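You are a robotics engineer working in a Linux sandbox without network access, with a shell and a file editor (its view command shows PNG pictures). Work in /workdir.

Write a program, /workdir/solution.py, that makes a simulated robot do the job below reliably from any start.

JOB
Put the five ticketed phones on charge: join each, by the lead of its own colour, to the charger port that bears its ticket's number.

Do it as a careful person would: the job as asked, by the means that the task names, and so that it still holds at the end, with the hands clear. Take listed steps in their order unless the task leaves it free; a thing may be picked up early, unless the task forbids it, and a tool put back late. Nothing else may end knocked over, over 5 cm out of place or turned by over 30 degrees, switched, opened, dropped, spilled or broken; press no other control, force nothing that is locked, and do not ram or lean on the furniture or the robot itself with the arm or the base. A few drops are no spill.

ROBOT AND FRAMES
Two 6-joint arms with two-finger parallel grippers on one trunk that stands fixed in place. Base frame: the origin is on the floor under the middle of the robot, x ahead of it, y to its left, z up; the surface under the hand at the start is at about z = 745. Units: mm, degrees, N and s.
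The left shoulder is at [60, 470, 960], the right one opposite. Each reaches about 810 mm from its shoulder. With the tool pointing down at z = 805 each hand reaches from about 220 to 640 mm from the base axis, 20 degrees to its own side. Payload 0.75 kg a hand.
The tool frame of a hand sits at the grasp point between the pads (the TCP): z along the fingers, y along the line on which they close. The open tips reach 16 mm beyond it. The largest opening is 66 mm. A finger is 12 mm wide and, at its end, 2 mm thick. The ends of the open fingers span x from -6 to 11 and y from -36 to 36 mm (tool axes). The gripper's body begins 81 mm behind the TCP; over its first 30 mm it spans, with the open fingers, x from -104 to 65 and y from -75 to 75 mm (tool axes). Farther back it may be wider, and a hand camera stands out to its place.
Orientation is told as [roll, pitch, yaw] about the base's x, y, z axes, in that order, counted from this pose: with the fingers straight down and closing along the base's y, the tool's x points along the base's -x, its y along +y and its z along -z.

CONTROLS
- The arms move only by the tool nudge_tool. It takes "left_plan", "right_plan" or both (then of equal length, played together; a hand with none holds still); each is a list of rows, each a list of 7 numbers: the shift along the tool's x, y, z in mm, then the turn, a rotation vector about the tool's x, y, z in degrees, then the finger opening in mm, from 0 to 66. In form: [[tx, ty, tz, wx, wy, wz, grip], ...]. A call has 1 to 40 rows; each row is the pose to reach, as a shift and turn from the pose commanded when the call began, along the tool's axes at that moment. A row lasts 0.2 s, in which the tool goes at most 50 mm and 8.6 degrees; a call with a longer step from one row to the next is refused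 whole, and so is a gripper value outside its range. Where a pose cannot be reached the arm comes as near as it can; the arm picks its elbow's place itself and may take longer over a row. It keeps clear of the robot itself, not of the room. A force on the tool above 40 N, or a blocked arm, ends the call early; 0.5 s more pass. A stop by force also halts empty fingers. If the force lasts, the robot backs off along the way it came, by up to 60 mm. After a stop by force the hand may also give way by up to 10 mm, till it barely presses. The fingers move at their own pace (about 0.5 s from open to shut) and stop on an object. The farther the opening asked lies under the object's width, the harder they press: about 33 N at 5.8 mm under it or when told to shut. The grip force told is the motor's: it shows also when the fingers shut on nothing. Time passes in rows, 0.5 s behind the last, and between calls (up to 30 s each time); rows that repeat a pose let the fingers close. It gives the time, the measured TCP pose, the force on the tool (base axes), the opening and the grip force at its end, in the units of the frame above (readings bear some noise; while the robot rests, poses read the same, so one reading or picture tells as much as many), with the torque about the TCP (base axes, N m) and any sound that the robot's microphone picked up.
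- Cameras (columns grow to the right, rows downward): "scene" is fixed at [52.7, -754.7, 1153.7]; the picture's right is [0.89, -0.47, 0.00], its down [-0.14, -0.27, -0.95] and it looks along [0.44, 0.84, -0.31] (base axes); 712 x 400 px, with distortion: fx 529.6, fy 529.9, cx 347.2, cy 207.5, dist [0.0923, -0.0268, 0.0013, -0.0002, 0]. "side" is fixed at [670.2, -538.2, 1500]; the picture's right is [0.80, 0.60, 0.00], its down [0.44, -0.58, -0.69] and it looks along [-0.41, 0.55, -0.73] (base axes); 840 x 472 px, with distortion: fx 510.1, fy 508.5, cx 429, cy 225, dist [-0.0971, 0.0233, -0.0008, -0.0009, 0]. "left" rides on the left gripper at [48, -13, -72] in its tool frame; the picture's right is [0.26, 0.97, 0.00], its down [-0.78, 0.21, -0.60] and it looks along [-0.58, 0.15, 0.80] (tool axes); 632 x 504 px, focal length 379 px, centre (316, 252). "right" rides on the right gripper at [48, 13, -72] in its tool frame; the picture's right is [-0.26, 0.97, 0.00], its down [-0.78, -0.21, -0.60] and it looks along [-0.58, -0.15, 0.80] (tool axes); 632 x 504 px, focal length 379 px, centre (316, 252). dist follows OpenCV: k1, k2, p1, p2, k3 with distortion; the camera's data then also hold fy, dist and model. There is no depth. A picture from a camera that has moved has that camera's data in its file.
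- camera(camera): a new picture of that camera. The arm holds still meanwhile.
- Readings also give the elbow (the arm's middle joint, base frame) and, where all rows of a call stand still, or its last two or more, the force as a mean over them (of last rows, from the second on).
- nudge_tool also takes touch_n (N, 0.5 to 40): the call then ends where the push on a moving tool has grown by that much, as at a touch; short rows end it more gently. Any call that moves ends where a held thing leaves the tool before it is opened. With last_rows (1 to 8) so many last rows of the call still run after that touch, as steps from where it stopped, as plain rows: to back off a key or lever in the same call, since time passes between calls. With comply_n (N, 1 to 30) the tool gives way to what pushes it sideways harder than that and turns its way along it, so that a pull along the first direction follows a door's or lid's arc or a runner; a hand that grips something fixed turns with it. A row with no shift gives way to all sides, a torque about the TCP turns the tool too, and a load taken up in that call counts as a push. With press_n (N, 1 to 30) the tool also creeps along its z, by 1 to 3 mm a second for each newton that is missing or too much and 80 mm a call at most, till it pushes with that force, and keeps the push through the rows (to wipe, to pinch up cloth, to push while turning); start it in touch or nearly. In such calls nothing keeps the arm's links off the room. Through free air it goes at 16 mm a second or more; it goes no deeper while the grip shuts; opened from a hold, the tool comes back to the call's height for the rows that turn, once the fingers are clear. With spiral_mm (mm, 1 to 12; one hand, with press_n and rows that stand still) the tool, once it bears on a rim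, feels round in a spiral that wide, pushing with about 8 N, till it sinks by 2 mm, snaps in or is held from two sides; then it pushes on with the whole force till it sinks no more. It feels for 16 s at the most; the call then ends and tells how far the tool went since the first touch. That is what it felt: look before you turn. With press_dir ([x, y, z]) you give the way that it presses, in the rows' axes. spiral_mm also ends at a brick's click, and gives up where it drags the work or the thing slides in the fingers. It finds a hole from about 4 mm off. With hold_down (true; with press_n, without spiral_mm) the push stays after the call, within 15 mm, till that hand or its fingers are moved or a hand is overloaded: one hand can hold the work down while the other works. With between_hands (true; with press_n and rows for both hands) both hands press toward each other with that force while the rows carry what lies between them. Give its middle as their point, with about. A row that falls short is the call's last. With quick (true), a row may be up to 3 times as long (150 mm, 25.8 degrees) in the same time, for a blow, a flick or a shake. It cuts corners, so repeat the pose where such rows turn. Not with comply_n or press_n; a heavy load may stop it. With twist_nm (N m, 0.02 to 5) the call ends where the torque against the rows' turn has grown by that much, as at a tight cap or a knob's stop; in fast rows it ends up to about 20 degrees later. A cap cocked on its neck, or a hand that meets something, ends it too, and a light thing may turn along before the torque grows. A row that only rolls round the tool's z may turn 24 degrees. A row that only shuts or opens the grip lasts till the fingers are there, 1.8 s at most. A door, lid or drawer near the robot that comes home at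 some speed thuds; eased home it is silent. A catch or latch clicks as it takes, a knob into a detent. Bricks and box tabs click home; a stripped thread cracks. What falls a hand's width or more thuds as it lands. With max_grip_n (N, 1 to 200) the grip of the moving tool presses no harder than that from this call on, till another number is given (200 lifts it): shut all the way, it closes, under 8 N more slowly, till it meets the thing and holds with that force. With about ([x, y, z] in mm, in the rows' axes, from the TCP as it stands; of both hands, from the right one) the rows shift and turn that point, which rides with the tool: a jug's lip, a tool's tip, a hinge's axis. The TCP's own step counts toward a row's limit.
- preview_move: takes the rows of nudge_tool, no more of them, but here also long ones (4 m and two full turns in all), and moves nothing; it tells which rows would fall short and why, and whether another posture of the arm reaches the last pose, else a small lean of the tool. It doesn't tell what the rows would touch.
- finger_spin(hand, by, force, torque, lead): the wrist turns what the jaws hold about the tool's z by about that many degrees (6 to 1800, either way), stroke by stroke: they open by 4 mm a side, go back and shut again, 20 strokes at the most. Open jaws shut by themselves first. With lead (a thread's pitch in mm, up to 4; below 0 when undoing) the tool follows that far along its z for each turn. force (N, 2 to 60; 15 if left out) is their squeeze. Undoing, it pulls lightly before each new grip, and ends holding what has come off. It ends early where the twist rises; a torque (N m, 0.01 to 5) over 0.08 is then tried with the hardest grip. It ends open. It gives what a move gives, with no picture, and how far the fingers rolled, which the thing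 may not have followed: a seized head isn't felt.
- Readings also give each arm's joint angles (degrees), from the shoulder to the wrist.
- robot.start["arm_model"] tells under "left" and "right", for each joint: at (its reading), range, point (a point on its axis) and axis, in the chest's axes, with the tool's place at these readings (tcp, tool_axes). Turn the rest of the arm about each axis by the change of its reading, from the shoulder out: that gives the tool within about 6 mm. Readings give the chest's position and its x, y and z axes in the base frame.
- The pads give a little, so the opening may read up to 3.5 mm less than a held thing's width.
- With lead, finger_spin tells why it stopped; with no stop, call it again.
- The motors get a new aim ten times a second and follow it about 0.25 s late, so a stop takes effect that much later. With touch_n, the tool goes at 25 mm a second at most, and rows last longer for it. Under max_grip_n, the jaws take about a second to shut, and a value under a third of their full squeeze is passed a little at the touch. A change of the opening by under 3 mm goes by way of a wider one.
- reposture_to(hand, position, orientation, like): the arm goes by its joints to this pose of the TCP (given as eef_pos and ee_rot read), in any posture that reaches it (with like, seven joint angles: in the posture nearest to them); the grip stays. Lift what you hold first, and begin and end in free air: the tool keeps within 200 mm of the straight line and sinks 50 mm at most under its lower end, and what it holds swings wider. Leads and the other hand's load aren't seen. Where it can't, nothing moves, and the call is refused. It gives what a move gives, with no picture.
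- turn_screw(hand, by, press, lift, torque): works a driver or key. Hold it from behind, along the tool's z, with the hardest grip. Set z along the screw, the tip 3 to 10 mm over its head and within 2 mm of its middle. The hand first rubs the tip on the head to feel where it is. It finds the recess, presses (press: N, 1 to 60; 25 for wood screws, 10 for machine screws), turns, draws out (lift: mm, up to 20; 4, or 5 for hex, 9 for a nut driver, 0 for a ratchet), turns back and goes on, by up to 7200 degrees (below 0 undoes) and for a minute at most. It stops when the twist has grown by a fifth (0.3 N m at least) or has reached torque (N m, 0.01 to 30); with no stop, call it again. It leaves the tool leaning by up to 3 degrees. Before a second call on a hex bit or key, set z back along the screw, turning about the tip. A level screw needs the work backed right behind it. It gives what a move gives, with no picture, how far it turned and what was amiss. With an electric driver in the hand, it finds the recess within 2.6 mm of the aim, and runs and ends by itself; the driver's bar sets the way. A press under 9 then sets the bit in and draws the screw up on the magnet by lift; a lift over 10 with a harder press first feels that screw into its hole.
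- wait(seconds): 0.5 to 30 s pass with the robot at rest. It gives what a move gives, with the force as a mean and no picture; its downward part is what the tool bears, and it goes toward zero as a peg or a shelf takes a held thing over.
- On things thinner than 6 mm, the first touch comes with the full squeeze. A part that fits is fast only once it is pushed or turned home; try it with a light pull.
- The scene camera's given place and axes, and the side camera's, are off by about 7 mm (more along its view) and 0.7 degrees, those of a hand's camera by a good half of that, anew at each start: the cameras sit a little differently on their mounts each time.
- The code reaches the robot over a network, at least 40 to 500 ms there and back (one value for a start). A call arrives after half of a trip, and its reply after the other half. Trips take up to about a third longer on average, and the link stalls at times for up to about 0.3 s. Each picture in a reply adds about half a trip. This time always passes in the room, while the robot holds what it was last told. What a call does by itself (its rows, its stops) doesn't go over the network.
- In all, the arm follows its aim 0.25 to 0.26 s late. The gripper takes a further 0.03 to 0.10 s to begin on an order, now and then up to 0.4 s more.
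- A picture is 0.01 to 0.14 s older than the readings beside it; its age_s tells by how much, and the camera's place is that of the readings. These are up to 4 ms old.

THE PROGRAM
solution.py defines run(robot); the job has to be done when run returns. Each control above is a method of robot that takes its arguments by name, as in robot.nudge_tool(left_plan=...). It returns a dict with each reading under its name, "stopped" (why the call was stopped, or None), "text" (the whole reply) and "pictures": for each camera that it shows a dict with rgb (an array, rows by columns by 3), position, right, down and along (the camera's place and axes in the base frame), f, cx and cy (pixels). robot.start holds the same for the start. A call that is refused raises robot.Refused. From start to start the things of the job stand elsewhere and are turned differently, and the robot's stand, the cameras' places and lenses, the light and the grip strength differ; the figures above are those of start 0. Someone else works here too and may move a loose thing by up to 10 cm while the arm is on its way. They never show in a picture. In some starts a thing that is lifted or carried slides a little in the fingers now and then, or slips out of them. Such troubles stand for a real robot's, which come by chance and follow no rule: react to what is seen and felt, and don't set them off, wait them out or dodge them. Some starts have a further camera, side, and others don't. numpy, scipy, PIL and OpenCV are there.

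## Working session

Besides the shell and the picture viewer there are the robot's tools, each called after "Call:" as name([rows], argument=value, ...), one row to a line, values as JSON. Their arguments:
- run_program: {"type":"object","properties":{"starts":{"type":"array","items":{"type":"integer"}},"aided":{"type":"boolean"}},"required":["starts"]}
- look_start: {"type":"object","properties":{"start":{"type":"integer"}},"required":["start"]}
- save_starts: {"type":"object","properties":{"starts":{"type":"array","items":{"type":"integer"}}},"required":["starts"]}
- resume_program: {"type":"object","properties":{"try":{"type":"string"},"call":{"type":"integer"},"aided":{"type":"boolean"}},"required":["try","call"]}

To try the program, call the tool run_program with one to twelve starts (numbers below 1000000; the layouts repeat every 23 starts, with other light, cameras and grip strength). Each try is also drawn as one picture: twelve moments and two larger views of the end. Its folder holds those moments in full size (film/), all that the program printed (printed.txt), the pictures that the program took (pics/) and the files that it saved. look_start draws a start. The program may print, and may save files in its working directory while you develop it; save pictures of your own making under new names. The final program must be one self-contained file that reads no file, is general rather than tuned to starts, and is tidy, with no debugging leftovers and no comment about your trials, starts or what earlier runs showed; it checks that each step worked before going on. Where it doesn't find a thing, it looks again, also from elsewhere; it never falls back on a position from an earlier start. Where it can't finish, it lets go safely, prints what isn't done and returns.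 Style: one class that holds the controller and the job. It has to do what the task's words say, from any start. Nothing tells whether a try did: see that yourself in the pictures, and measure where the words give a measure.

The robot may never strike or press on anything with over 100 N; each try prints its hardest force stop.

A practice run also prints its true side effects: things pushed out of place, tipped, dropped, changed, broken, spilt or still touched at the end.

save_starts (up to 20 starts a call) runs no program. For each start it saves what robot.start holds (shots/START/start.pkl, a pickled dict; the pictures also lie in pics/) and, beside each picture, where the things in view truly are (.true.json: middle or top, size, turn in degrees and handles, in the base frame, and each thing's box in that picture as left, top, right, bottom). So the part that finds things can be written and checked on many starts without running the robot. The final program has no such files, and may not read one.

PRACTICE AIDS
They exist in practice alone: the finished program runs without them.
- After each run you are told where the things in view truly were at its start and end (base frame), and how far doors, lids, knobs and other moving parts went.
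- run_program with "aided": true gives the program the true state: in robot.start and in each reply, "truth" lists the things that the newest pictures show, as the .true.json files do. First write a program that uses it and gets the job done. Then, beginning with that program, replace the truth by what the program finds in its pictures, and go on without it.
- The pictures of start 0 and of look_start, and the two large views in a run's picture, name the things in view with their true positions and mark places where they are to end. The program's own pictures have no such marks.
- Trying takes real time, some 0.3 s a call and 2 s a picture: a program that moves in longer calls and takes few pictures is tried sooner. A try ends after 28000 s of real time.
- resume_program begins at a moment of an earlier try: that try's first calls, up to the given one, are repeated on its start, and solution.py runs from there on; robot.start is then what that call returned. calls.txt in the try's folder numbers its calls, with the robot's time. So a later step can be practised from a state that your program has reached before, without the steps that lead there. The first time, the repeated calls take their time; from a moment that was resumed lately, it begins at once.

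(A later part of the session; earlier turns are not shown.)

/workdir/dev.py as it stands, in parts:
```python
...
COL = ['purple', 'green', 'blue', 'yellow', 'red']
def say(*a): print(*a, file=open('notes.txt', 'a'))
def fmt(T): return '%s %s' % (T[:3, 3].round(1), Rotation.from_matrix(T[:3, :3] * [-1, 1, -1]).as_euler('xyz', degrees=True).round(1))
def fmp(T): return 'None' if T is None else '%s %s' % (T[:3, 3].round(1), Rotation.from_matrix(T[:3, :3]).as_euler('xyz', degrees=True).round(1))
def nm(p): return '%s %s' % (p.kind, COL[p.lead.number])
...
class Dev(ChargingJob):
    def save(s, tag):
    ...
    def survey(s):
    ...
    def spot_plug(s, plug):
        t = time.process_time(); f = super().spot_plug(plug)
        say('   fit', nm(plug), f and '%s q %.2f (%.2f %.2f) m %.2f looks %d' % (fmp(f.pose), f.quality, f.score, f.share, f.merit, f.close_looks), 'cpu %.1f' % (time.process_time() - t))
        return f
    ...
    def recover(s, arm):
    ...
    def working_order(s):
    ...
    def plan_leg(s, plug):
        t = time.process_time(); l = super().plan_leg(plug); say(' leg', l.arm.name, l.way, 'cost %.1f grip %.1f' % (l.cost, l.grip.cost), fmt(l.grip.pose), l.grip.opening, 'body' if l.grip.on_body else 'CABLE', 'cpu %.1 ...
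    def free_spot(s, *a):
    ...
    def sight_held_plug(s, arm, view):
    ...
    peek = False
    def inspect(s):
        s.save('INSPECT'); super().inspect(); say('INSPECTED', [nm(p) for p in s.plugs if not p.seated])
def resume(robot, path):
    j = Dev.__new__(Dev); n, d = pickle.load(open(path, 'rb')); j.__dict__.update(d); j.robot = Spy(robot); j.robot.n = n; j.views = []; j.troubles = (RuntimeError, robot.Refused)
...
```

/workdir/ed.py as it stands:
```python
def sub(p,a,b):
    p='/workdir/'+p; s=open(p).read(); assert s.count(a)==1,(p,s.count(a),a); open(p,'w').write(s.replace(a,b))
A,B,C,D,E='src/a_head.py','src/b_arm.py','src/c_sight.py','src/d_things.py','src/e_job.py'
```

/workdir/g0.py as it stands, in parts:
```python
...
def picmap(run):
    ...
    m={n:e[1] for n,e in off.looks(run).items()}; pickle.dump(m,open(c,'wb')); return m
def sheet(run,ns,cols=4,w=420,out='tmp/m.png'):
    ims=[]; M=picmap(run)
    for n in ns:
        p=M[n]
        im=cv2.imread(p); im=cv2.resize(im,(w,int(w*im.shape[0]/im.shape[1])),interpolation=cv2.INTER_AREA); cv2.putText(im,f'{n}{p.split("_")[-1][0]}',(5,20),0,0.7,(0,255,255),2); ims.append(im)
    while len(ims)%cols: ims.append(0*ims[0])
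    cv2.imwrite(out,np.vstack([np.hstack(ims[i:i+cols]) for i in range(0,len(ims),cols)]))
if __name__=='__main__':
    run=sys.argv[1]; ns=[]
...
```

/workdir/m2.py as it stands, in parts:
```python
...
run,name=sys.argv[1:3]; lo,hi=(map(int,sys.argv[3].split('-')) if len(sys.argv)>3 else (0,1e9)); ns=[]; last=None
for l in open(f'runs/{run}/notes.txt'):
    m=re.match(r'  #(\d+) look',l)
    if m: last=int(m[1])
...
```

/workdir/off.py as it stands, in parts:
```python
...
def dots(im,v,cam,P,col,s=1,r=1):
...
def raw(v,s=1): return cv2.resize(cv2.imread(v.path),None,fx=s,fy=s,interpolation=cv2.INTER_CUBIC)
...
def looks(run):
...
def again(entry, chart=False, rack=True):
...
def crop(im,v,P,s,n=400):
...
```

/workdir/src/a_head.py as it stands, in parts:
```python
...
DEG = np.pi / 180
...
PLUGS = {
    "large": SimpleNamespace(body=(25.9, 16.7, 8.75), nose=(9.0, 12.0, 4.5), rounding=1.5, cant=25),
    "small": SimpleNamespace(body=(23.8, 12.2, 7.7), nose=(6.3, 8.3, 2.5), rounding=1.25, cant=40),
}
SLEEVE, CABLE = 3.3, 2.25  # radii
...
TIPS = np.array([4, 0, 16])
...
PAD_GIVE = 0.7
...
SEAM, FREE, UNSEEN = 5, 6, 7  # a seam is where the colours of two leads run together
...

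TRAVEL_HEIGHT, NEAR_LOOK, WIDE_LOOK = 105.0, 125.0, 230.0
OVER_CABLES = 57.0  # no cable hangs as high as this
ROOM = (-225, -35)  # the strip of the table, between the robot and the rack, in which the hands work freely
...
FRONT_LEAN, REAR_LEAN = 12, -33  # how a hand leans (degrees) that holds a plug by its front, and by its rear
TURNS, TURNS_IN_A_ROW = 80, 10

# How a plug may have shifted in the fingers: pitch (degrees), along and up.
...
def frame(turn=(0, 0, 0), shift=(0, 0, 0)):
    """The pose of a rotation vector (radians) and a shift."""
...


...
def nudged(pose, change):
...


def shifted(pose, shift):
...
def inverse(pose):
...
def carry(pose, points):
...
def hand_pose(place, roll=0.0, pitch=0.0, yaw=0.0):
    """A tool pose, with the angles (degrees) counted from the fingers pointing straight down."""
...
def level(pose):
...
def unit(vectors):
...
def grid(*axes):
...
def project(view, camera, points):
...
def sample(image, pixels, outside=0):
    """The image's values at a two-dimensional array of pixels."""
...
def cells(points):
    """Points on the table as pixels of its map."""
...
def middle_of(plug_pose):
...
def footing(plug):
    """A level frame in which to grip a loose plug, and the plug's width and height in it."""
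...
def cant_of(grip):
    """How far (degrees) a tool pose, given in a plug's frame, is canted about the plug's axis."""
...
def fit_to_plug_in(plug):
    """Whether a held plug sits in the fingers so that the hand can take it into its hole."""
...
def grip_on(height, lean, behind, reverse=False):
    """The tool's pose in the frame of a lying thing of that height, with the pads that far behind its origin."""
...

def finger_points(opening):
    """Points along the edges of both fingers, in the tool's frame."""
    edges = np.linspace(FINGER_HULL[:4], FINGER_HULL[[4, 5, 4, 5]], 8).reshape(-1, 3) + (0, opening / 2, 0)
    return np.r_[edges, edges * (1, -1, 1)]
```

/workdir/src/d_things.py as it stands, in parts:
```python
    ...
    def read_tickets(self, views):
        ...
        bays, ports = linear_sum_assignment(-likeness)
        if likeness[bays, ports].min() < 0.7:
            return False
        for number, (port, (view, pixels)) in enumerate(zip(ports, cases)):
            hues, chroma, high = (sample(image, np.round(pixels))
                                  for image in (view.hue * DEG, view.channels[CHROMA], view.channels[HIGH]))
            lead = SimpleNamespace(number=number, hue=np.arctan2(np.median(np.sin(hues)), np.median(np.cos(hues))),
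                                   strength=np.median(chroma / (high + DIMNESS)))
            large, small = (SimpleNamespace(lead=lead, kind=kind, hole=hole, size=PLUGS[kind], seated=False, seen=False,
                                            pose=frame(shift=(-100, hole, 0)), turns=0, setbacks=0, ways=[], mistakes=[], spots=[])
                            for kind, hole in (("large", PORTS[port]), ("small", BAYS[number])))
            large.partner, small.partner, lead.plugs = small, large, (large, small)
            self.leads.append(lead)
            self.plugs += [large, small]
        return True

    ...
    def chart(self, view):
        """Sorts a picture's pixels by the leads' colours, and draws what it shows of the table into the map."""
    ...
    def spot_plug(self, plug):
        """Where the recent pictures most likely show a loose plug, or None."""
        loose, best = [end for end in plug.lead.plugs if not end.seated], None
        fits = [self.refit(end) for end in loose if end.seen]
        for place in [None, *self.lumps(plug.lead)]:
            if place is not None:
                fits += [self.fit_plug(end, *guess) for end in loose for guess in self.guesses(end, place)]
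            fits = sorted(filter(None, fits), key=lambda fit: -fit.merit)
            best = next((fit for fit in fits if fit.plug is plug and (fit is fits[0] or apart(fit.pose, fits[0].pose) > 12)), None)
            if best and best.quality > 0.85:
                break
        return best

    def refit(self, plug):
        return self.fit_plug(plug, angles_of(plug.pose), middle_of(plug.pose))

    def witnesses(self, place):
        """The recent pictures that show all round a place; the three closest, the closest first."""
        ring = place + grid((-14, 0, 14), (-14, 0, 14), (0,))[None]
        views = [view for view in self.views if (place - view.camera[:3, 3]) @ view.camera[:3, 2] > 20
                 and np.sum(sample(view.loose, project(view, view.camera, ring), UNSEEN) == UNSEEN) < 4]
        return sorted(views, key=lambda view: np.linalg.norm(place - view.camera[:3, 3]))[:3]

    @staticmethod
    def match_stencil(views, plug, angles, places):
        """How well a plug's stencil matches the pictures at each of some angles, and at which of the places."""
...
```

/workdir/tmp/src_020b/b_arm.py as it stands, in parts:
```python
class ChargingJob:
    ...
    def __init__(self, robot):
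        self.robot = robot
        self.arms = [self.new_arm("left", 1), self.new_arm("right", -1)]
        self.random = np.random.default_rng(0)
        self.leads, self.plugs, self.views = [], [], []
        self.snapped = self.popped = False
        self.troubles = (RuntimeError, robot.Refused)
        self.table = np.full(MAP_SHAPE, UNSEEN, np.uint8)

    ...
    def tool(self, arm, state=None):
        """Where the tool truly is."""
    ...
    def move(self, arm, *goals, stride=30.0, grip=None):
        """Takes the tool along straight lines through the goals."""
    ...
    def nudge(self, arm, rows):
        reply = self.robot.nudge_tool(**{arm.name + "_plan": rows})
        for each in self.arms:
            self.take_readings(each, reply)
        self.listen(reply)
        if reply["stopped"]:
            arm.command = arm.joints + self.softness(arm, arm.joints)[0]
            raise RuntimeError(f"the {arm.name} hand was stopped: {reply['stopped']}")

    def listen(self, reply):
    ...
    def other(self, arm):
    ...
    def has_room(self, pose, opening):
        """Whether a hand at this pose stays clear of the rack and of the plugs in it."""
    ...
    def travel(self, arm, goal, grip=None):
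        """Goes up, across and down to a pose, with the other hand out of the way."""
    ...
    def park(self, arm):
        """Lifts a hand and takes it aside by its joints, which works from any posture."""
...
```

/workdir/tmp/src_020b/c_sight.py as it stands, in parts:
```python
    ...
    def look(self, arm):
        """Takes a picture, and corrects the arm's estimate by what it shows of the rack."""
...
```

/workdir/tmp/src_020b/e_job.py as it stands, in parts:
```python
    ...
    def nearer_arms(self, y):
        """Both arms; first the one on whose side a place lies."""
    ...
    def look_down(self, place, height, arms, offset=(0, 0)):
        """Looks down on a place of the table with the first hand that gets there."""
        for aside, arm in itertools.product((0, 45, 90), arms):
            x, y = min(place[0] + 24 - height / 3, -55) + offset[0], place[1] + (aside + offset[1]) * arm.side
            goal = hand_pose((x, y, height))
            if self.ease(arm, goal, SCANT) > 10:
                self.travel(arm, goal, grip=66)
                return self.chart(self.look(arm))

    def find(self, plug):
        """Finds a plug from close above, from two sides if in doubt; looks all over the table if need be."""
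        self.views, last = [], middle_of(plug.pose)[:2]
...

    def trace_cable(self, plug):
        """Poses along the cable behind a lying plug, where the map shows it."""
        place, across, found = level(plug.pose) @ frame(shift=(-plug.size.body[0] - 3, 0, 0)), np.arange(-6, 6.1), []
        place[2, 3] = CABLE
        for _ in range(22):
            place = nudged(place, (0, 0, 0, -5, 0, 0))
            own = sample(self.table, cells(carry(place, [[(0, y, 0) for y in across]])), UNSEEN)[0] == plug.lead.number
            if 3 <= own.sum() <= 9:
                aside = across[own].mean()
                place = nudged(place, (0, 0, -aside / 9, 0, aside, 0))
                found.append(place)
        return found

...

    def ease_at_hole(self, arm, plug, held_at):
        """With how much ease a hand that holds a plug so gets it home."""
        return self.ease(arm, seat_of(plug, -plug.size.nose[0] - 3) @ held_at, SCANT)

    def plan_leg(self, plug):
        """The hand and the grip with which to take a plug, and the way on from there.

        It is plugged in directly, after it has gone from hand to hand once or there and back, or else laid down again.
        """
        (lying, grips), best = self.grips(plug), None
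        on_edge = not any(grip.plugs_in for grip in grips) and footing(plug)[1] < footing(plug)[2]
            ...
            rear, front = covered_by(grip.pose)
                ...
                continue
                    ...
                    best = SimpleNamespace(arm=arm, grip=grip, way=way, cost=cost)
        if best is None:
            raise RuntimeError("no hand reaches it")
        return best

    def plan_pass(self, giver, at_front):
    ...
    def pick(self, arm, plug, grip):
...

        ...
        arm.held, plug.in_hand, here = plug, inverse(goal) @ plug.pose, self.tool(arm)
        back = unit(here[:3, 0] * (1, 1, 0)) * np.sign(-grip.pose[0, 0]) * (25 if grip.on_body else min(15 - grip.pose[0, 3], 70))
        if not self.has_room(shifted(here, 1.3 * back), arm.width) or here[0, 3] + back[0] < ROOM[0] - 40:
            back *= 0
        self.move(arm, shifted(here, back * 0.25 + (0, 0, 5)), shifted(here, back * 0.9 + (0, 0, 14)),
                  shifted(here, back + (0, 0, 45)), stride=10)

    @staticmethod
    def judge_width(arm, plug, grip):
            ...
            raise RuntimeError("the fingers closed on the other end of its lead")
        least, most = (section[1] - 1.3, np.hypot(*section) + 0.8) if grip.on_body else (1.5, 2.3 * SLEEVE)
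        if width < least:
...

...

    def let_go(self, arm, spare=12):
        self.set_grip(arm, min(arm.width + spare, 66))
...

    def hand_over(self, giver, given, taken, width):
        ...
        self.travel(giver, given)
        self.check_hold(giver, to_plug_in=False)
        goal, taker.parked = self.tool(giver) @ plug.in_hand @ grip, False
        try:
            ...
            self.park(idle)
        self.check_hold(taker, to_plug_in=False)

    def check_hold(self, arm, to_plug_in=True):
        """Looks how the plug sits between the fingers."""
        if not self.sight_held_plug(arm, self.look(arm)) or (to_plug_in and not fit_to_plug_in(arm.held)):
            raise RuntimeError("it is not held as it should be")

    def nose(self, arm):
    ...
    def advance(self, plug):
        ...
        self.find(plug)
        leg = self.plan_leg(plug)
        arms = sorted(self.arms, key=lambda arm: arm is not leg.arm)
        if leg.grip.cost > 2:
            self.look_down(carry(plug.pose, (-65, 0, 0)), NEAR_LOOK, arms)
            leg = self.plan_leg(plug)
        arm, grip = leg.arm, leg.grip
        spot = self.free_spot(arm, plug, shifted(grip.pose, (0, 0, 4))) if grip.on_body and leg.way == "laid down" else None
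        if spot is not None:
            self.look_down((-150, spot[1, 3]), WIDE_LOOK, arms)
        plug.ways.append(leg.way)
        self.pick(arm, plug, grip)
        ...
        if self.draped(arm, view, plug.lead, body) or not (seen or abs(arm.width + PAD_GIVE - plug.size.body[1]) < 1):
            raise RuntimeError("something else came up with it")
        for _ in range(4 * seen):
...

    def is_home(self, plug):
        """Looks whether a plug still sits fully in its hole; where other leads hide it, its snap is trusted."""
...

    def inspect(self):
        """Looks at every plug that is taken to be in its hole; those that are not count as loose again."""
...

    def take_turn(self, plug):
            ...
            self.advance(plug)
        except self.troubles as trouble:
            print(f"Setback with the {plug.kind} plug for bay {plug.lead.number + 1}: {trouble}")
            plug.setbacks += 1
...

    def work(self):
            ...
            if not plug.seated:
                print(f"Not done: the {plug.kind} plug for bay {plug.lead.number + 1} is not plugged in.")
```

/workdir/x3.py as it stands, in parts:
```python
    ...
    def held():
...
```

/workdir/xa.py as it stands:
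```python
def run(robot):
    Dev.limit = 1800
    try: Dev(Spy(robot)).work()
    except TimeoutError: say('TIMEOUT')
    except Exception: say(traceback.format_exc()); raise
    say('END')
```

```bash
cd /workdir; cat > tmp/edit2.py <<'EOF'
from ed import *
s=open(E).read()
a=s.index('    def trace_cable(self, plug):'); b=s.index('    def ease_at_hole(')
s=s[:a]+'''    def trace(self, plug):
        """Level poses along a lying plug and its cable: how far behind its front, and whether the map shows bare cable."""
        place, across, track = level(plug.pose) @ frame(shift=(10, 0, 0)), np.arange(-6, 6.1), []
        place[2, 3] = CABLE
        for behind in range(-5, 151, 5):
            place = nudged(place, (0, 0, 0, -5, 0, 0))
            own = sample(self.table, cells(carry(place, [[(0, y, 0) for y in across]])), UNSEEN)[0] == plug.lead.number
            bare = behind > 30 and 3 <= own.sum() <= 9
            if bare:
                place = nudged(place, (0, 0, -across[own].mean() / 9, 0, across[own].mean(), 0))
            track.append(SimpleNamespace(pose=place, behind=behind, bare=bare))
        return track

    def covers(self, plug, track):
        """Where all pictures agree that another lead passes over a plug's track: how far along it, and how high."""
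        room, found = grid((-1.25, 1.25), (-1.5, 0, 1.5), np.arange(middle_of(plug.pose)[2], 43, 3)), []
        for step in track:
            points = carry(step.pose, room)[None]
            labels = np.reshape([sample(view.loose, project(view, view.camera, points), UNSEEN)
                                 for view in self.witnesses(step.pose[:3, 3])], (-1, len(room)))
            others = (labels < FREE) & (labels != plug.lead.number)
            taken = others.any(0) & np.all(others | (labels == UNSEEN), 0)
            found.append(np.c_[step.behind - room[taken, 0], points[0, taken, 2]])
        return np.concatenate(found).T

    def plan_draw(self, grip, lying, covers):
        """Settles how far a plug is drawn back before it is lifted; gives the cost of the leads that stay in the way.

        It should come out from under all that lies before the fingers, and these must not run into what lies behind them.
        """
        (along, height), pose, way = covers, lying @ grip.pose, -grip.place[:3, 0]
        behind = along - grip.behind + np.interp(height, (15, OVER_CABLES), (0, 55 * np.tan(grip.lean * DEG)))
        need, usual = along[behind < 0].max(initial=-20) + 20, 25 if grip.on_body else min(grip.behind + 15, 70)
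        draw = min(max(need, usual), behind[behind >= 0].min(initial=200) - 10)
        while draw > 0 and not (pose[0, 3] + way[0] * draw > ROOM[0] - 40
                                and self.has_room(shifted(pose, 1.3 * way * draw), grip.opening - 8)):
            draw -= 5
        grip.draw = way * max(draw, 0) @ pose[:3, :3]
        return (7 * (need > max(draw, 0) + 5) + 3 * np.any(np.abs(behind) < 6)
                + np.interp(along[behind >= 0].min(initial=200), (35, 60), (12, 0)))

    def grips(self, plug):
        """Ways to take a loose plug by its body, or else by its cable; the best come first."""
        (lying, width, height), track, found = footing(plug), self.trace(plug), []
        squarely = width > height and abs(plug.pose[2, 0]) < 0.3
        for behind, spare in itertools.product((12.5, 16, 9.5, 19, 6, 22, 1), (14, 8)):
            clutter = self.clutter(plug.lead, lying @ frame(shift=(-behind, 0, 0)), width, width + spare)
            headroom = 2 if clutter > 0.01 and not plug.setbacks % 2 else 7 + 4 * bool(plug.spots)
            for lean, cant, reverse, cost in (REAR_STANCES if behind > 5 else FRONT_STANCES) + UPRIGHT_STANCES:
                found.append(SimpleNamespace(
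                    pose=canted(grip_on(height, lean, behind, reverse), cant, width), place=lying, behind=behind, lean=lean,
                    opening=width + spare, parting=height + headroom, on_body=True,
                    plugs_in=squarely and lean < 0 and 9 < behind < 20,
                    cost=cost + 40 * clutter + abs(behind - 13) / 8 * (behind > 5) + 0.3 * (spare < 10)))
        for step in (step for step in track if step.bare and lying[2, 3] < 12):
            clutter = self.clutter(plug.lead, step.pose, 2 * CABLE, 15)
            for lean, cant, reverse, cost in CABLE_STANCES + UPRIGHT_STANCES:
                found.append(SimpleNamespace(
                    pose=inverse(lying) @ step.pose @ canted(grip_on(2 * CABLE, lean, 0, reverse), cant, 0), place=step.pose,
                    behind=step.behind, lean=lean, opening=15, parting=8, on_body=False, plugs_in=False,
                    cost=cost + 40 * clutter + step.behind / 40 + max(5 - 2 * plug.setbacks, 0)))
        found, covers = [grip for grip in found if self.has_room(lying @ grip.pose, grip.opening)], self.covers(plug, track)
        for grip in found:
            grip.cost += self.plan_draw(grip, lying, covers) + min(plug.setbacks, 5) * 0.7 * self.random.random()
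            grip.cost += max(0, ROOM[0] - 20 - (lying @ grip.pose)[0, 3]) / 15 * (1 + plug.setbacks)
        return lying, sorted(found, key=lambda grip: grip.cost)

'''+s[b:]
open(E,'w').write(s)
sub(A,'''TURNS, TURNS_IN_A_ROW = 80, 10
''','''TURNS_IN_A_ROW, PATIENCE = 8, 5000.0  # how often a plug is tried before the next, and the seconds for all of them

# How a hand may stand over what it grips: its lean and cant (degrees), whether it is turned round, and what that costs.
REAR_STANCES = ((REAR_LEAN, 0, False, 0), (-25, 0, False, 0.2), (-18, 0, False, 0.5))
FRONT_STANCES, CABLE_STANCES = ((FRONT_LEAN, 0, False, 0),), ((-25, 0, False, 1.1),)
UPRIGHT_STANCES = tuple((0, cant, reverse, 0.6 + reverse + abs(cant) / 6) for cant in (0, -20, 20) for reverse in (False, True))
''')
sub(A,'''def finger_points(opening):''','''def canted(grip, cant, width):
    """A grip on a lying thing of that width, leant sideways (degrees) and raised to keep its lower finger off the table."""
    return frame((cant * DEG, 0, 0), (0, 0, abs(np.sin(cant * DEG)) * max(width / 2 - 4, 0))) @ grip


def finger_points(opening):''')
sub(E,'''        """The hand and the grip with which to take a plug, and the way on from there.

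        It is''','''        """The hand and the grip with which to take a plug, and the way on from there; or None.

        It is''')
sub(E,'''        if best is None:
            raise RuntimeError("no hand reaches it")
        return best
''','''        return best

    def choose_leg(self, plug):
        """Plans how to take a plug; the worse the best grip is, the more looks are first taken along its cable."""
        leg = self.plan_leg(plug)
        for bearable, behind, height, offset in ((2, 65, NEAR_LOOK, (0, 0)), (5, 35, NEAR_LOOK, (25, -45)),
                                                 (12, 90, WIDE_LOOK, (-30, 40))):
            if leg is None or leg.grip.cost > bearable:
                self.look_down(carry(plug.pose, (-behind, 0, 0)), height, sorted(self.arms, key=lambda arm: arm.parked), offset)
                leg = self.plan_leg(plug)
        if leg is None:
            raise RuntimeError("no hand reaches it")
        return leg
''')
sub(E,'''        """Looks down on a place of the table with the first hand that gets there."""''','''        """Looks down on a place of the table with the first hand that gets there; gives the picture, or None."""''')
sub(E,'''                return self.chart(self.look(arm))
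''','''                self.chart(self.look(arm))
                return self.views[-1]
        return None
''')
sub(E,'''        back = unit(here[:3, 0] * (1, 1, 0)) * np.sign(-grip.pose[0, 0]) * (25 if grip.on_body else min(15 - grip.pose[0, 3], 70))
        if not self.has_room(shifted(here, 1.3 * back), arm.width) or here[0, 3] + back[0] < ROOM[0] - 40:
            back *= 0
        self.move(arm, shifted(here, back * 0.25 + (0, 0, 5)), shifted(here, back * 0.9 + (0, 0, 14)),
                  shifted(here, back + (0, 0, 45)), stride=10)
''','''        back = goal[:3, :3] @ grip.draw
        self.move(arm, shifted(here, back * 0.25 + (0, 0, 5)), shifted(here, back * 0.9 + (0, 0, 14)),
                  shifted(here, back + (0, 0, FIRST_LIFT)), stride=10)
''')
sub(A,'''TRAVEL_HEIGHT, NEAR_LOOK, WIDE_LOOK = 105.0, 125.0, 230.0''','''FIRST_LIFT, TRAVEL_HEIGHT, NEAR_LOOK, WIDE_LOOK = 45.0, 105.0, 125.0, 230.0''')
sub(E,'''(1.5, 2.3 * SLEEVE)''','''(1.5, 2.3 * CABLE)''')
sub(E,'''    def let_go(self, arm, spare=12):''','''    def put_back(self, arm):
        """Lowers a plug that was just lifted straight down, so that what hangs on it is not dragged along."""
        plug = arm.held
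        self.move(arm, shifted(self.tool(arm), (0, 0, 3 - FIRST_LIFT)), stride=8)
        plug.pose, plug.seen = self.tool(arm) @ plug.in_hand, False
        self.let_go(arm, 8)

    def let_go(self, arm, spare=12):''')
sub(E,'''        self.check_hold(giver, to_plug_in=False)
''','''        self.feel_hold(giver)
''')
sub(E,'''        self.check_hold(taker, to_plug_in=False)

    def check_hold(self, arm, to_plug_in=True):
        """Looks how the plug sits between the fingers."""
        if not self.sight_held_plug(arm, self.look(arm)) or (to_plug_in and not fit_to_plug_in(arm.held)):
            raise RuntimeError("it is not held as it should be")
''','''        self.feel_hold(taker)

    def feel_hold(self, arm):
        """Looks how the plug sits between the fingers; where the picture does not tell, their opening has to."""
        if not self.sight_held_plug(arm, self.look(arm)) and arm.width + PAD_GIVE < arm.held.size.body[2] - 1.5:
            raise RuntimeError("it slipped out of the fingers")

    def check_hold(self, arm):
        """Looks whether the plug still sits between the fingers as it must to go into its hole."""
        if not self.sight_held_plug(arm, self.look(arm)) or not fit_to_plug_in(arm.held):
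            raise RuntimeError("it is not held as it should be")
''')
sub(E,'''        leg = self.plan_leg(plug)
        arms = sorted(self.arms, key=lambda arm: arm is not leg.arm)
        if leg.grip.cost > 2:
            self.look_down(carry(plug.pose, (-65, 0, 0)), NEAR_LOOK, arms)
            leg = self.plan_leg(plug)
        arm, grip = leg.arm, leg.grip
''','''        leg = self.choose_leg(plug)
        arm, grip = leg.arm, leg.grip
''')
sub(E,'''WIDE_LOOK, arms)
        plug.ways''','''WIDE_LOOK, (arm, self.other(arm)))
        plug.ways''')
sub(E,'''            raise RuntimeError("something else came up with it")''','''            self.put_back(arm)
            raise RuntimeError("something else came up with it")''')
sub(E,'''    def is_home(self, plug):''','''    def push_home(self, plug):
        """Looks whether a small plug has drawn its phone out of the bay, and if so pushes it back with the open fingers.

        A phone whose front has dropped onto the table is pushed there until it tips back by itself.
        """
        arms = self.nearer_arms(plug.hole)
        for offset in ((0, 0), (-50, 0), (0, 30), (-50, -30), (0, 0), (-50, 30)):
            view = self.look_down((-50, plug.hole), WIDE_LOOK, arms, offset)
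            front = view and self.sight_phone(view, plug)
            if front is None:
                continue
            x, y, z = front[:3, 3]
            if x > -8:
                return
            stop = (-2, plug.hole, 37) if z > 30 else (max(x + 10, -50), plug.hole, 5)
            start, stop = (hand_pose(tips, pitch=REAR_LEAN) @ frame(shift=-TIPS) for tips in ((x - 20, y, stop[2]), stop))
            self.travel(arms[0], start, grip=44)
            self.move(arms[0], stop, stride=5)
            self.move(arms[0], shifted(stop, (-25, 0, 25)), stride=8)
        print(f"The phone in bay {plug.lead.number + 1} was not seen to lie in its place.")

    def is_home(self, plug):''')
s=open(E).read()
a=s.index('    def inspect(self):'); b=s.index('        except self.troubles as trouble:\n            print("Given up')
s=s[:a]+'''    def inspect(self, thoroughly):
        """Sees to the phones that hang on a lead, and perhaps looks at every plug that is taken to be in its hole."""
        self.views, seated = [], sorted((plug for plug in self.plugs if plug.seated), key=lambda plug: plug.hole)
        for plug in seated:
            if plug.kind == "small":
                self.push_home(plug)
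            if thoroughly and not self.is_home(plug):
                plug.seated, plug.seen, plug.pose = False, False, frame(shift=(-50, plug.hole, 0))
        self.popped = self.popped and not thoroughly

    def succeeds(self, subject, step, *arguments):
        """Tries a step; if it fails, tells why and brings both hands to a safe state."""
        try:
            step(*arguments)
            return True
        except self.troubles as trouble:
            print(f"Setback with {subject}: {trouble}")
        for arm in self.arms:
            self.recover(arm)
            with contextlib.suppress(*self.troubles):
                self.park(arm)
        return False

    def take_turn(self, plug):
        """Gets a plug one step on; looks over the others if it is not in yet, all seem to be, or one was heard to come out."""
        plug.turns += 1
        if not self.succeeds(plug.name, self.advance, plug):
            plug.setbacks += 1
        thoroughly = self.popped or all(each.seated for each in self.plugs)
        for _ in range(3 * (thoroughly or not plug.seated)):
            if self.succeeds("looking the work over", self.inspect, thoroughly or self.popped):
                break

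    def work(self):
        try:
            self.survey()
            order = self.working_order()
            while self.time < PATIENCE and not all(plug.seated for plug in order):
                self.take_turn(min((plug for plug in order if not plug.seated), key=lambda plug: plug.turns // TURNS_IN_A_ROW))
'''+s[b:]
s=s.replace('''print(f"Not done: the {plug.kind} plug for bay {plug.lead.number + 1} is not plugged in.")''','''print(f"Not done: {plug.name} is not plugged in.")''')
open(E,'w').write(s)
sub(D,'''            large, small = (SimpleNamespace(lead=lead, kind=kind, hole=hole, size=PLUGS[kind], seated=False, seen=False,
                                            pose=frame(shift=(-100, hole, 0)), turns=0, setbacks=0, ways=[], mistakes=[], spots=[])
''','''            large, small = (SimpleNamespace(name=f"the {kind} plug for bay {number + 1}", lead=lead, kind=kind, hole=hole,
                                            size=PLUGS[kind], pose=frame(shift=(-100, hole, 0)), seated=False, seen=False,
                                            turns=0, setbacks=0, ways=[], mistakes=[], spots=[])
''')
sub(B,'''        self.snapped = self.popped = False
''','''        self.time, self.snapped, self.popped = 0.0, False, False
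''')
sub(B,'''        self.listen(reply)
        if reply["stopped"]:''','''        self.listen(reply)
        self.time = reply["time"]
        if reply["stopped"]:''')
sub('dev.py','''    def inspect(s):
        s.save('INSPECT'); super().inspect(); say('INSPECTED', [nm(p) for p in s.plugs if not p.seated])
''','''    def inspect(s, th):
        s.save('INSPECT' if th else 'PHONES'); super().inspect(th)
        if th: say('INSPECTED', [nm(p) for p in s.plugs if not p.seated])
    def sight_phone(s, view, plug):
        r = super().sight_phone(view, plug); t = s.robot.truth.get(COL[plug.lead.number] + ' phone')
        say('   phone', COL[plug.lead.number], fmp(r), t and np.array(t['centre']) - (600, (s.robot.c or 0) + plug.hole, 785)); return r
    def covers(s, plug, track):
        r = super().covers(plug, track)
        say('   covers', [(b, int(r[1][np.abs(r[0] - b) < 2].min()), int(r[1][np.abs(r[0] - b) < 2].max())) for b in range(-5, 151, 5) if np.any(np.abs(r[0] - b) < 2)]); return r
    def succeeds(s, subject, step, *a):
        def wrapped(*a):
            try: step(*a)
            except s.troubles as e:
                if subject.startswith('look'): say('SETBACK inspect', repr(e))
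                raise
        return super().succeeds(subject, wrapped, *a)
''')
sub('dev.py','''say(' leg', l.arm.name, l.way, 'cost %.1f grip %.1f' % (l.cost, l.grip.cost), fmt(l.grip.pose), l.grip.opening, 'body' if l.grip.on_body else 'CABLE', 'cpu''','''l is None and say(' noleg'); l and say(' leg', l.arm.name, l.way, 'cost %.1f grip %.1f' % (l.cost, l.grip.cost), fmt(l.grip.pose), l.grip.opening, 'behind', l.grip.behind, 'draw %.0f' % np.linalg.norm(l.grip.draw), 'body' if l.grip.on_body else 'CABLE', 'cpu''')
EOF
python tmp/edit2.py; ./mk.sh xa.py; cat > r2.py <<'EOF'
from off import *
import sys,copy
def scene(run, ns):
    L=looks(run); j=None
    for n in ns:
        jj,a,v=again(L[n])
        if j is None: j=jj
        j.chart(v)
    return j
def show(run,name,ns,setbacks=0):
    j=scene(run,ns); p=[p for p in j.plugs if nm(p)==name][0]; p.seen=False; p.mistakes=[]; p.setbacks=setbacks; p.ways=[]
    f=j.spot_plug(p); p.pose=f.pose; t=time.process_time()
    tr=j.trace(p); r=j.covers(p,tr)
    print(run,ns,name,fmp(p.pose),'bare',[s.behind for s in tr if s.bare][::3])
    print('  covers', [(b, int(r[1][np.abs(r[0] - b) < 2].min()), int(r[1][np.abs(r[0] - b) < 2].max())) for b in range(-5, 151, 5) if np.any(np.abs(r[0] - b) < 2)])
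    l=j.plan_leg(p)
    print('  ',l and (l.arm.name,l.way,round(l.cost,1),round(l.grip.cost,1),'behind',l.grip.behind,'lean',l.grip.lean,'cant',round(cant_of(inverse(l.grip.place)@footing(p)[0]@l.grip.pose)),'draw',np.linalg.norm(l.grip.draw).round()),'cpu %.1f'%(time.process_time()-t))
    v=j.witnesses(middle_of(p.pose))[0]; im=raw(v,1)
    dots(im,v,v.camera,[s.pose[:3,3] for s in tr],(255,255,255))
    for b,z in r.T:
        s=min(tr,key=lambda s:abs(s.behind-b)); dots(im,v,v.camera,[carry(s.pose,(s.behind-b,0,z-CABLE))],(0,0,0))
    if l:
        g=footing(p)[0]@l.grip.pose; dots(im,v,v.camera,carry(g,[(4,l.grip.opening/2,16),(4,-l.grip.opening/2,16)]),(255,0,255),r=4); dots(im,v,v.camera,[carry(g,TIPS+l.grip.draw)],(255,255,0),r=4)
    return crop(im,v,carry(p.pose,(-35,0,0)),1,360)
if __name__=='__main__':
    ims=[]
    for a in sys.argv[1:]:
        run,name,ns=a.split(':'); ims.append(show(run,name.replace('_',' '),[int(n) for n in ns.split(',')]))
    while len(ims)%4: ims.append(0*ims[0])
    cv2.imwrite('tmp/m.png',np.vstack([np.hstack(ims[i:i+4]) for i in range(0,len(ims),4)]))
EOF
python s1.py 020 12 0 | cut -c1-150 | grep -v "SNAP$"; for r in 12 0; do python -c "
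import g0; print([n for n in g0.picmap('020_start$r') if 330<n<660])"; done
```

```text
== runs/020_start0
CROSS ['blue/green 26:36', 'yellow/purple 33:118']
195 t372 small red [-88,-34,4][0,1,19] <r laid 1.1> nomeet
336 t612 small green [-42,72,3][0,2,7] <l passed 0.6> !something else came up with it')
358 t658 small green [-78,45,6][0,35,4] <l passed 3.4> !the fingers did not close on it alone')
379 t713 small green [-78,45,8][0,24,2] <l passed 4.3> !something else came up with it') POP
404 t776 INSPECT ['large green', 'small green', 'large yellow', 'small yellow', 'small red']
508 t949 INSPECT ['large green', 'large yellow', 'small yellow', 'small red']
527 t982 small red [-15,156,4][-1,10,119] !no hand reaches it')
536 t1002 small red [-16,156,6][0,-2,125] !no hand reaches it')
541 t1013 small red [-15,157,4][0,2,121] !no hand reaches it')
546 t1025 small red [-15,156,3][0,6,121] !no hand reaches it')
551 t1036 small red [-15,156,4][0,0,124] !no hand reaches it')
556 t1047 small red [-15,156,4][0,-1,122] !no hand reaches it')
561 t1059 small red [-15,155,4][0,-1,125] !no hand reaches it')
566 t1070 large green [-144,-186,11][90,-7,-175] <r laid 2.0> nomeet
800 t1512 small red [-31,158,4][0,1,37] <l laid 3.7 CABLE> !the fingers closed on another lead')
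858 t1608 INSPECT []
== runs/020_start12
CROSS ['blue/green 91:32']
84 t181 small red [-41,-54,4][0,1,10] <r laid 0.1> nomeet
333 t634 small green [-89,97,4][0,0,6] <l passed 8.0> !something else came up with it') POP
391 t824 INSPECT ['large green', 'small green', 'large yellow', 'small yellow', 'small red']
540 t1075 large yellow [-66,-274,5][-1,-4,27] <r passed 0.0> !something else came up with it')
560 t1118 large yellow [-137,-252,3][0,0,37] <r passed 4.8> !something else came up with it')
583 t1170 large yellow [-196,-217,7][0,-6,58] <r passed 5.4> !something else came up with it')
665 t1320 small yellow [-188,-270,8][89,-4,-108] <r passed 4.6> !the fingers did not close on it alone')
748 t1479 INSPECT []
[336, 338, 340, 342, 344, 346, 348, 351, 354, 357, 360, 363, 365, 367, 369, 371, 374, 376, 385, 393, 395, 397, 399, 402, 404, 406, 408, 410, 412, 414, 422, 425, 427, 450, 452, 455, 457, 467, 470, 472, 495, 497, 499, 501, 503, 505, 514, 517, 519, 543, 545, 554, 562, 564, 566, 568, 577, 585, 587, 589, 591, 599, 607, 609, 611, 620, 622, 624, 632, 635, 637]
[339, 341, 352, 360, 363, 366, 368, 381, 384, 387, 389, 398, 406, 408, 410, 412, 415, 417, 419, 421, 423, 425, 427, 429, 438, 441, 443, 465, 468, 471, 483, 486, 488, 510, 512, 514, 516, 518, 521, 523, 525, 527, 529, 531, 533, 535, 538, 540, 543, 545, 548, 550, 553, 555, 558, 560, 563, 565, 568, 570, 572, 574, 577, 580, 582, 584, 587, 589, 591, 593, 595, 597, 608, 616, 618, 620, 622, 631, 633, 635, 645, 647, 649, 657]
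```

```bash
cd /workdir; python r2.py 020_start12:large_yellow:543 020_start12:large_yellow:562,564,566 020_start12:large_yellow:585,587,589 020_start12:large_yellow:607,609 020_start12:small_green:336,338,340 020_start0:small_green:339 020_start0:small_green:360,363,366 020_start0:small_green:381,384,387 020_start0:small_red:529,531,533,535 020_start3:large_green:557,559,561
```

```text
020_start12 [543] large yellow [ -66.1 -273.8    4.8] [-0.9 -3.9 27.2] bare [35, 50, 65, 80]
  covers [(20, 6, 39), (25, 15, 45), (30, 42, 45)]
   ('right', 'laid down', np.float64(12.1), np.float64(6.6), 'behind', 35, 'lean', 0, 'cant', 0, 'draw', np.float64(50.0)) cpu 0.3
020_start12 [562, 564, 566] large yellow [-136.9 -252.     3.4] [ 0.1 -0.5 36.7] bare [35, 50, 65, 80, 95, 110, 125, 140]
  covers [(5, 11, 11), (10, 17, 26), (15, 26, 35), (20, 32, 38)]
   ('right', 'laid down', np.float64(9.5), np.float64(1.2), 'behind', 19, 'lean', -18, 'cant', 0, 'draw', np.float64(39.0)) cpu 1.1
020_start12 [585, 587, 589] large yellow [-195.5 -217.3    4.7] [-0.1 -0.8 55.6] bare [35, 50, 65, 80, 95, 110, 125, 140]
  covers [(15, 6, 12), (20, 9, 21), (25, 21, 24)]
   ('right', 'laid down', np.float64(16.0), np.float64(6.5), 'behind', 35, 'lean', 0, 'cant', 0, 'draw', np.float64(50.0)) cpu 0.4
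020_start12 [607, 609] large yellow [-162.9 -188.5    4.4] [-0.4 -0.6 60.5] bare [35, 50, 65, 85, 100, 115, 130, 145]
  covers [(80, 6, 15), (85, 6, 24)]
   ('right', 'passed', np.float64(1.5), np.float64(0.0), 'behind', 1, 'lean', 12, 'cant', 0, 'draw', np.float64(25.0)) cpu 0.5
020_start12 [336, 338, 340] small green [-89.6  96.6   3.8] [0. 0. 5.] bare [35, 50, 65, 80, 95, 110]
  covers [(-5, 6, 9), (0, 6, 18), (5, 15, 24), (40, 6, 6), (45, 6, 6), (55, 6, 6), (65, 18, 39), (70, 36, 45)]
   ('right', 'laid down', np.float64(12.0), np.float64(8.0), 'behind', 75, 'lean', -25, 'cant', 0, 'draw', np.float64(89.0)) cpu 0.3
020_start0 [339] small green [-42.2  72.4   3.4] [0.5 1.5 7.1] bare [40, 55]
  covers [(35, 5, 17), (40, 5, 32), (45, 17, 44), (50, 35, 44), (60, 5, 44), (65, 5, 44)]
   ('left', 'passed', np.float64(14.6), np.float64(12.6), 'behind', 1, 'lean', 0, 'cant', 0, 'draw', np.float64(23.0)) cpu 0.3
020_start0 [360, 363, 366] small green [-74.9  45.1   4.2] [-0.1  0.1  1.1] bare [40, 60, 85, 100, 115]
  covers [(15, 6, 15), (20, 9, 27), (25, 18, 36), (30, 6, 42), (35, 6, 21), (40, 6, 30), (45, 6, 36), (50, 9, 39), (55, 33, 42), (60, 33, 42), (65, 6, 39), (70, 6, 30), (75, 6, 39), (80, 21, 42), (85, 42, 42)]
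   ('right', 'laid down', np.float64(12.2), np.float64(8.2), 'behind', 85, 'lean', -25, 'cant', 0, 'draw', np.float64(104.0)) cpu 0.4
020_start0 [381, 384, 387] small green [-74.6  45.3   3.9] [0.2 0.3 1.9] bare [40, 60, 85, 100, 115]
  covers [(15, 6, 15), (20, 9, 27), (25, 18, 36), (30, 6, 42), (35, 6, 21), (40, 6, 30), (45, 12, 39), (50, 15, 42), (55, 30, 42), (65, 6, 12), (70, 6, 36), (75, 9, 42), (80, 21, 42), (85, 36, 42)]
   ('right', 'laid down', np.float64(12.2), np.float64(8.2), 'behind', 85, 'lean', -25, 'cant', 0, 'draw', np.float64(104.0)) cpu 0.5
020_start0 [529, 531, 533, 535] small red [-15.1 155.9   3.7] [ -0.6   9.9 119.4] bare []
  covers []
   ('left', 'laid down', np.float64(9.5), np.float64(5.5), 'behind', 1, 'lean', 0, 'cant', -20, 'draw', np.float64(5.0)) cpu 0.3
020_start3 [557, 559, 561] large green [  -9.9 -174.3    5.4] [ 0.  -2.2 50.4] bare [35, 65, 85, 100, 115, 135, 150]
  covers [(40, 7, 7), (45, 7, 25), (50, 7, 34), (55, 7, 19), (60, 13, 25), (65, 28, 28), (70, 7, 40), (75, 10, 16), (95, 7, 16), (100, 19, 19)]
   ('left', 'laid down', np.float64(13.5), np.float64(9.5), 'behind', 135, 'lean', -25, 'cant', 0, 'draw', np.float64(119.0)) cpu 0.4
```

View /workdir/tmp/m.png

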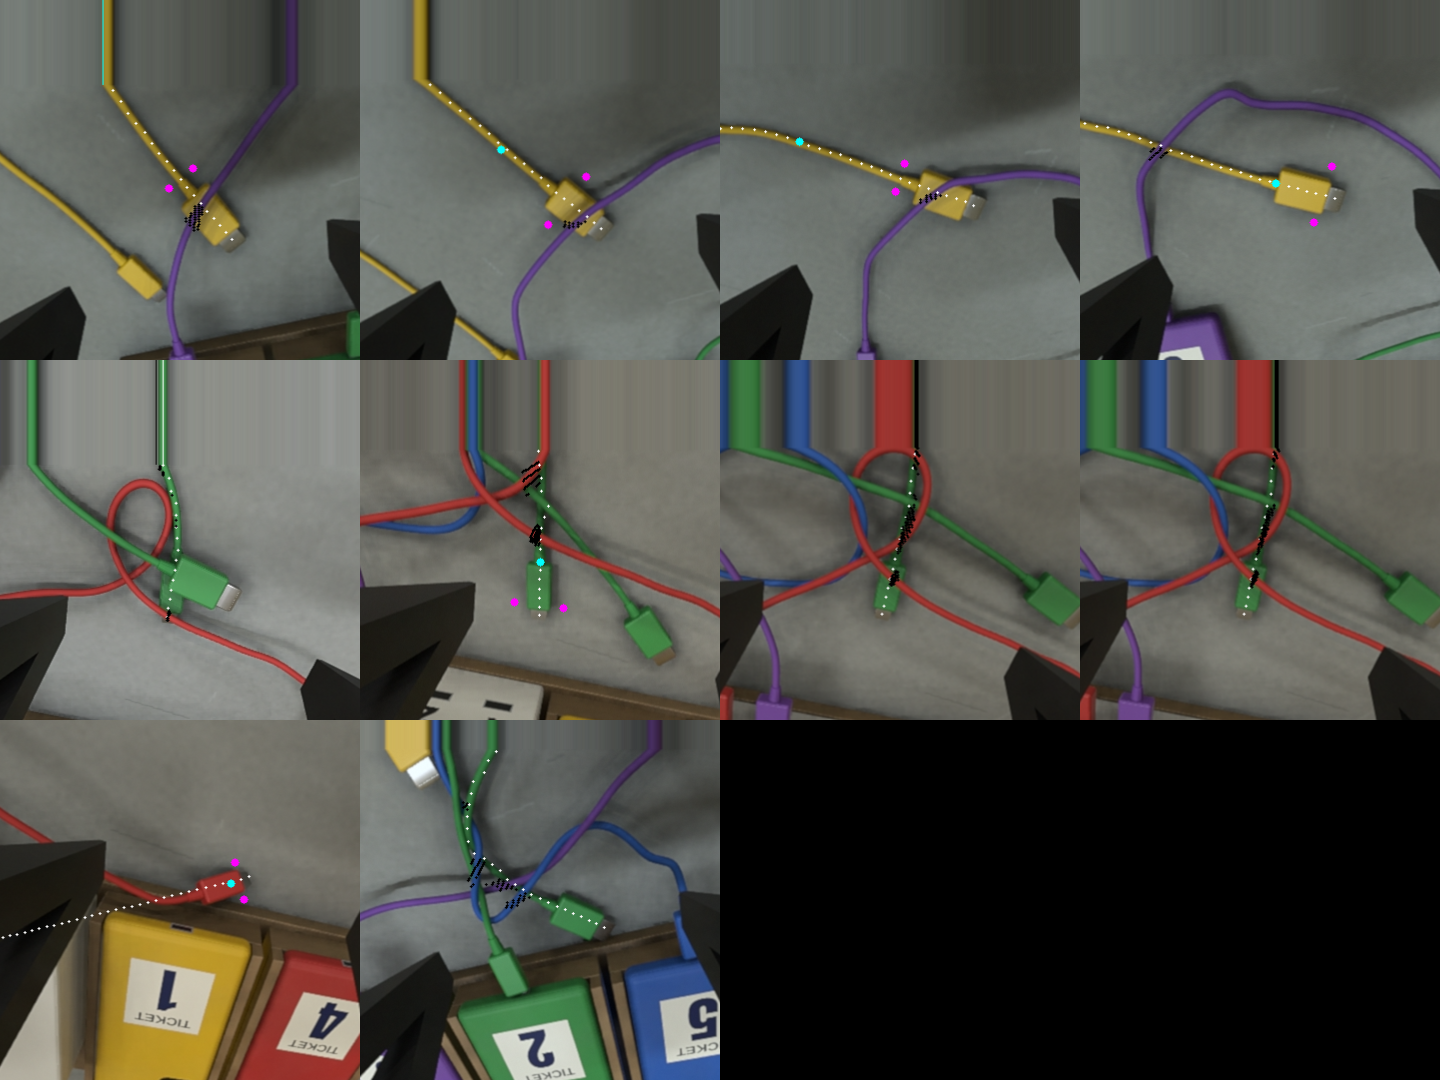

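```bash
cd /workdir; cat > r3.py <<'EOF'
from off import *
import sys,re
from multiprocessing import Pool
def one(run):
    L=looks(run); out=[]; txt=open(f'runs/{run}/notes.txt').read()
    for part in txt.split('\nCK ')[1:]:
        head=part.split('\n')[0]
        if 'ADVANCE' not in head or '\n leg' not in part or ' found' not in part: continue
        name=head.split('ADVANCE ')[1]; last=part.rindex('\n leg'); leg=part[last+1:].split('\n')[0]
        if 'CABLE' in leg: continue
        ns=[int(n) for n in re.findall(r'#(\d+) look',part[:last])]
        ap=re.findall(r'#(\d+) look[^\n]*\n   approach',part); ns+=[int(n) for n in ap[:1]]
        m=re.search(r' found [a-z ]*\[([^\]]*)\] \[([^\]]*)\]',part); P=[float(x) for x in m[1].split()]; a=[float(x) for x in m[2].split()]
        j=None
        for n in ns[-4:]:
            jj,_,v=again(L[n]); j=j or jj; j.chart(v)
        p=[p for p in j.plugs if nm(p)==name][0]; p.pose=frame(Rotation.from_euler('xyz',a,degrees=True).as_rotvec(),P)
        tr=j.trace(p); r=j.covers(p,tr); s=sorted({int(5*round(b/5)) for b in r[0]})
        res=('POP ' if re.search(r'heard.*pop',part) else '')+(re.search(r'SETBACK[^(]*\(.([^\n]*)',part)[1][:25] if 'SETBACK' in part else 'ok')
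        out.append((run,int(head.split()[0]),name,leg.split()[2],s,res,len(ns)))
    return out
runs=[d.split('/')[1] for r in sys.argv[1:] for d in sorted(glob.glob(f'runs/{r}_start*'))]
with Pool(4) as P: R=sum(P.map(one,runs),[])
pickle.dump(R,open('tmp/r3.pkl','wb'))
print(len(R),'picks; without cover',sum(not r[4] for r in R),[r[:3]+r[5:6] for r in R if not r[4] and ('POP' in r[5] or 'else' in r[5])])
for r in sorted((r for r in R if r[4]),key=lambda r:min([s for s in r[4] if s>22] or [0])): print(*r[:4],'%d..%d'%(r[4][0],r[4][-1]),[s for s in r[4] if s>22][:3],r[5])
EOF
nproc; time python r3.py 019 020
```

```text
2
170 picks; without cover 95 [('020_start0', 462, 'small green', 'POP ok'), ('020_start22', 230, 'small blue', 'something else came up wi')]
020_start1 231 small green laid 20..20 [] ok
020_start10 418 large yellow laid -5..5 [] ok
020_start12 560 large yellow passed 10..15 [] something else came up wi
020_start12 583 large yellow passed 15..20 [] something else came up wi
020_start15 416 small blue direct -5..5 [] ok
020_start4 345 large purple direct -5..20 [] ok
020_start0 358 small green passed 15..80 [25, 30, 35] the fingers did not close
020_start0 379 small green passed 15..80 [25, 30, 35] POP something else came up wi
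020_start1 296 large green direct 5..105 [25, 85, 90] ok
020_start10 302 small green passed 25..25 [25] something else came up wi
020_start10 478 small yellow passed 20..40 [25, 30, 35] it is not held as it shou
020_start12 540 large yellow passed 20..25 [25] something else came up wi
020_start22 369 small green passed 25..30 [25, 30] something else came up wi
020_start22 443 large green direct 15..115 [25, 30, 95] ok
020_start3 729 large yellow laid -5..30 [25, 30] the fingers came down on 
020_start3 747 large yellow laid -5..25 [25] POP ok
020_start4 184 large green direct 20..135 [25, 30, 35] ok
020_start0 742 small yellow passed 30..130 [30, 35, 40] ok
020_start16 309 small red direct 30..50 [30, 35, 40] something else came up wi
020_start3 365 small green direct 0..125 [30, 35, 40] the fingers came down on 
020_start3 385 small green direct -5..110 [30, 35, 40] the fingers came down on 
020_start3 402 small green direct -5..85 [30, 35, 40] ok
020_start0 336 small green passed 35..65 [35, 40, 45] something else came up wi
020_start12 448 small green direct -5..125 [35, 45, 50] ok
020_start20 414 small purple direct 35..60 [35, 40, 45] ok
020_start3 908 small yellow passed 35..65 [35, 40, 45] ok
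020_start4 134 small green passed 35..65 [35, 40, 55] ok
020_start21 320 large purple direct 40..135 [40, 45, 50] it is not held as it shou
020_start22 390 small green passed 40..55 [40, 50, 55] ok
020_start0 818 small red passed 45..105 [45, 95, 100] ok
020_start12 333 small green passed 0..150 [45, 50, 55] POP something else came up wi
020_start16 333 small red direct 45..65 [45, 50, 55] ok
020_start21 289 large purple passed 45..125 [45, 50, 115] the left hand cannot reac
020_start3 703 large green passed -5..65 [45, 65] ok
020_start16 266 large red direct 50..70 [50, 55, 60] ok
020_start22 310 large blue passed 50..130 [50, 55, 100] ok
020_start4 392 small purple direct 50..100 [50, 55, 60] ok
020_start0 218 small red direct 55..120 [55, 60, 65] ok
020_start1 37 large purple direct 60..70 [60, 65, 70] ok
020_start10 439 large yellow direct 60..85 [60, 65, 70] ok
020_start10 511 small yellow direct 60..130 [60, 125, 130] ok
020_start15 164 large green direct 60..65 [60, 65] ok
020_start16 432 small purple passed 60..115 [60, 65, 100] the right hand cannot rea
020_start16 520 large purple laid 60..135 [60, 65, 70] ok
020_start18 352 small purple direct 60..60 [60] ok
020_start21 523 large yellow direct 60..80 [60, 65, 70] ok
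020_start3 321 large purple direct 60..130 [60, 65, 70] ok
020_start3 863 large yellow direct 60..125 [60, 110, 115] ok
020_start0 150 large red direct 5..90 [65, 70, 75] ok
020_start20 148 small green direct 65..140 [65, 70, 75] ok
020_start10 81 large blue direct 70..70 [70] ok
020_start10 158 small red direct 70..80 [70, 75, 80] ok
020_start10 320 small green passed 70..110 [70, 75, 80] ok
020_start20 127 small green laid 70..80 [70, 75, 80] ok
020_start3 299 large purple passed 70..115 [70, 75, 80] ok
020_start0 195 small red laid 0..75 [75] ok
020_start0 299 small purple direct 75..75 [75] ok
020_start3 651 large green passed -5..120 [75, 80, 85] the fingers came down on 
020_start3 797 small blue direct 75..110 [75, 80, 85] ok
020_start4 79 small red passed 75..85 [75, 80, 85] ok
020_start12 605 large yellow passed 80..85 [80, 85] ok
020_start21 348 large purple passed 80..85 [80, 85] ok
020_start21 566 small yellow passed 80..125 [80, 85, 90] ok
020_start20 205 large green direct 85..150 [85, 90, 95] ok
020_start3 985 large green direct 90..150 [90, 95, 135] ok
020_start18 465 large blue direct 95..115 [95, 100, 105] ok
020_start20 187 large green direct 100..115 [100, 105, 110] the left hand was stopped
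020_start4 284 small yellow passed 100..110 [100, 105, 110] ok
020_start15 349 large purple passed 105..150 [105, 110, 115] ok
020_start1 116 large red direct -5..130 [115, 120, 125] ok
020_start1 184 small red passed 115..130 [115, 120, 125] ok
020_start12 492 large green direct 125..150 [125, 130, 135] ok
020_start0 566 large green laid 130..140 [130, 135, 140] ok
020_start3 963 large green laid 145..150 [145, 150] ok
020_start12 665 small yellow passed 0..150 [150] the fingers did not close
real	1m23.596s
user	2m28.355s
sys	0m3.067s
```

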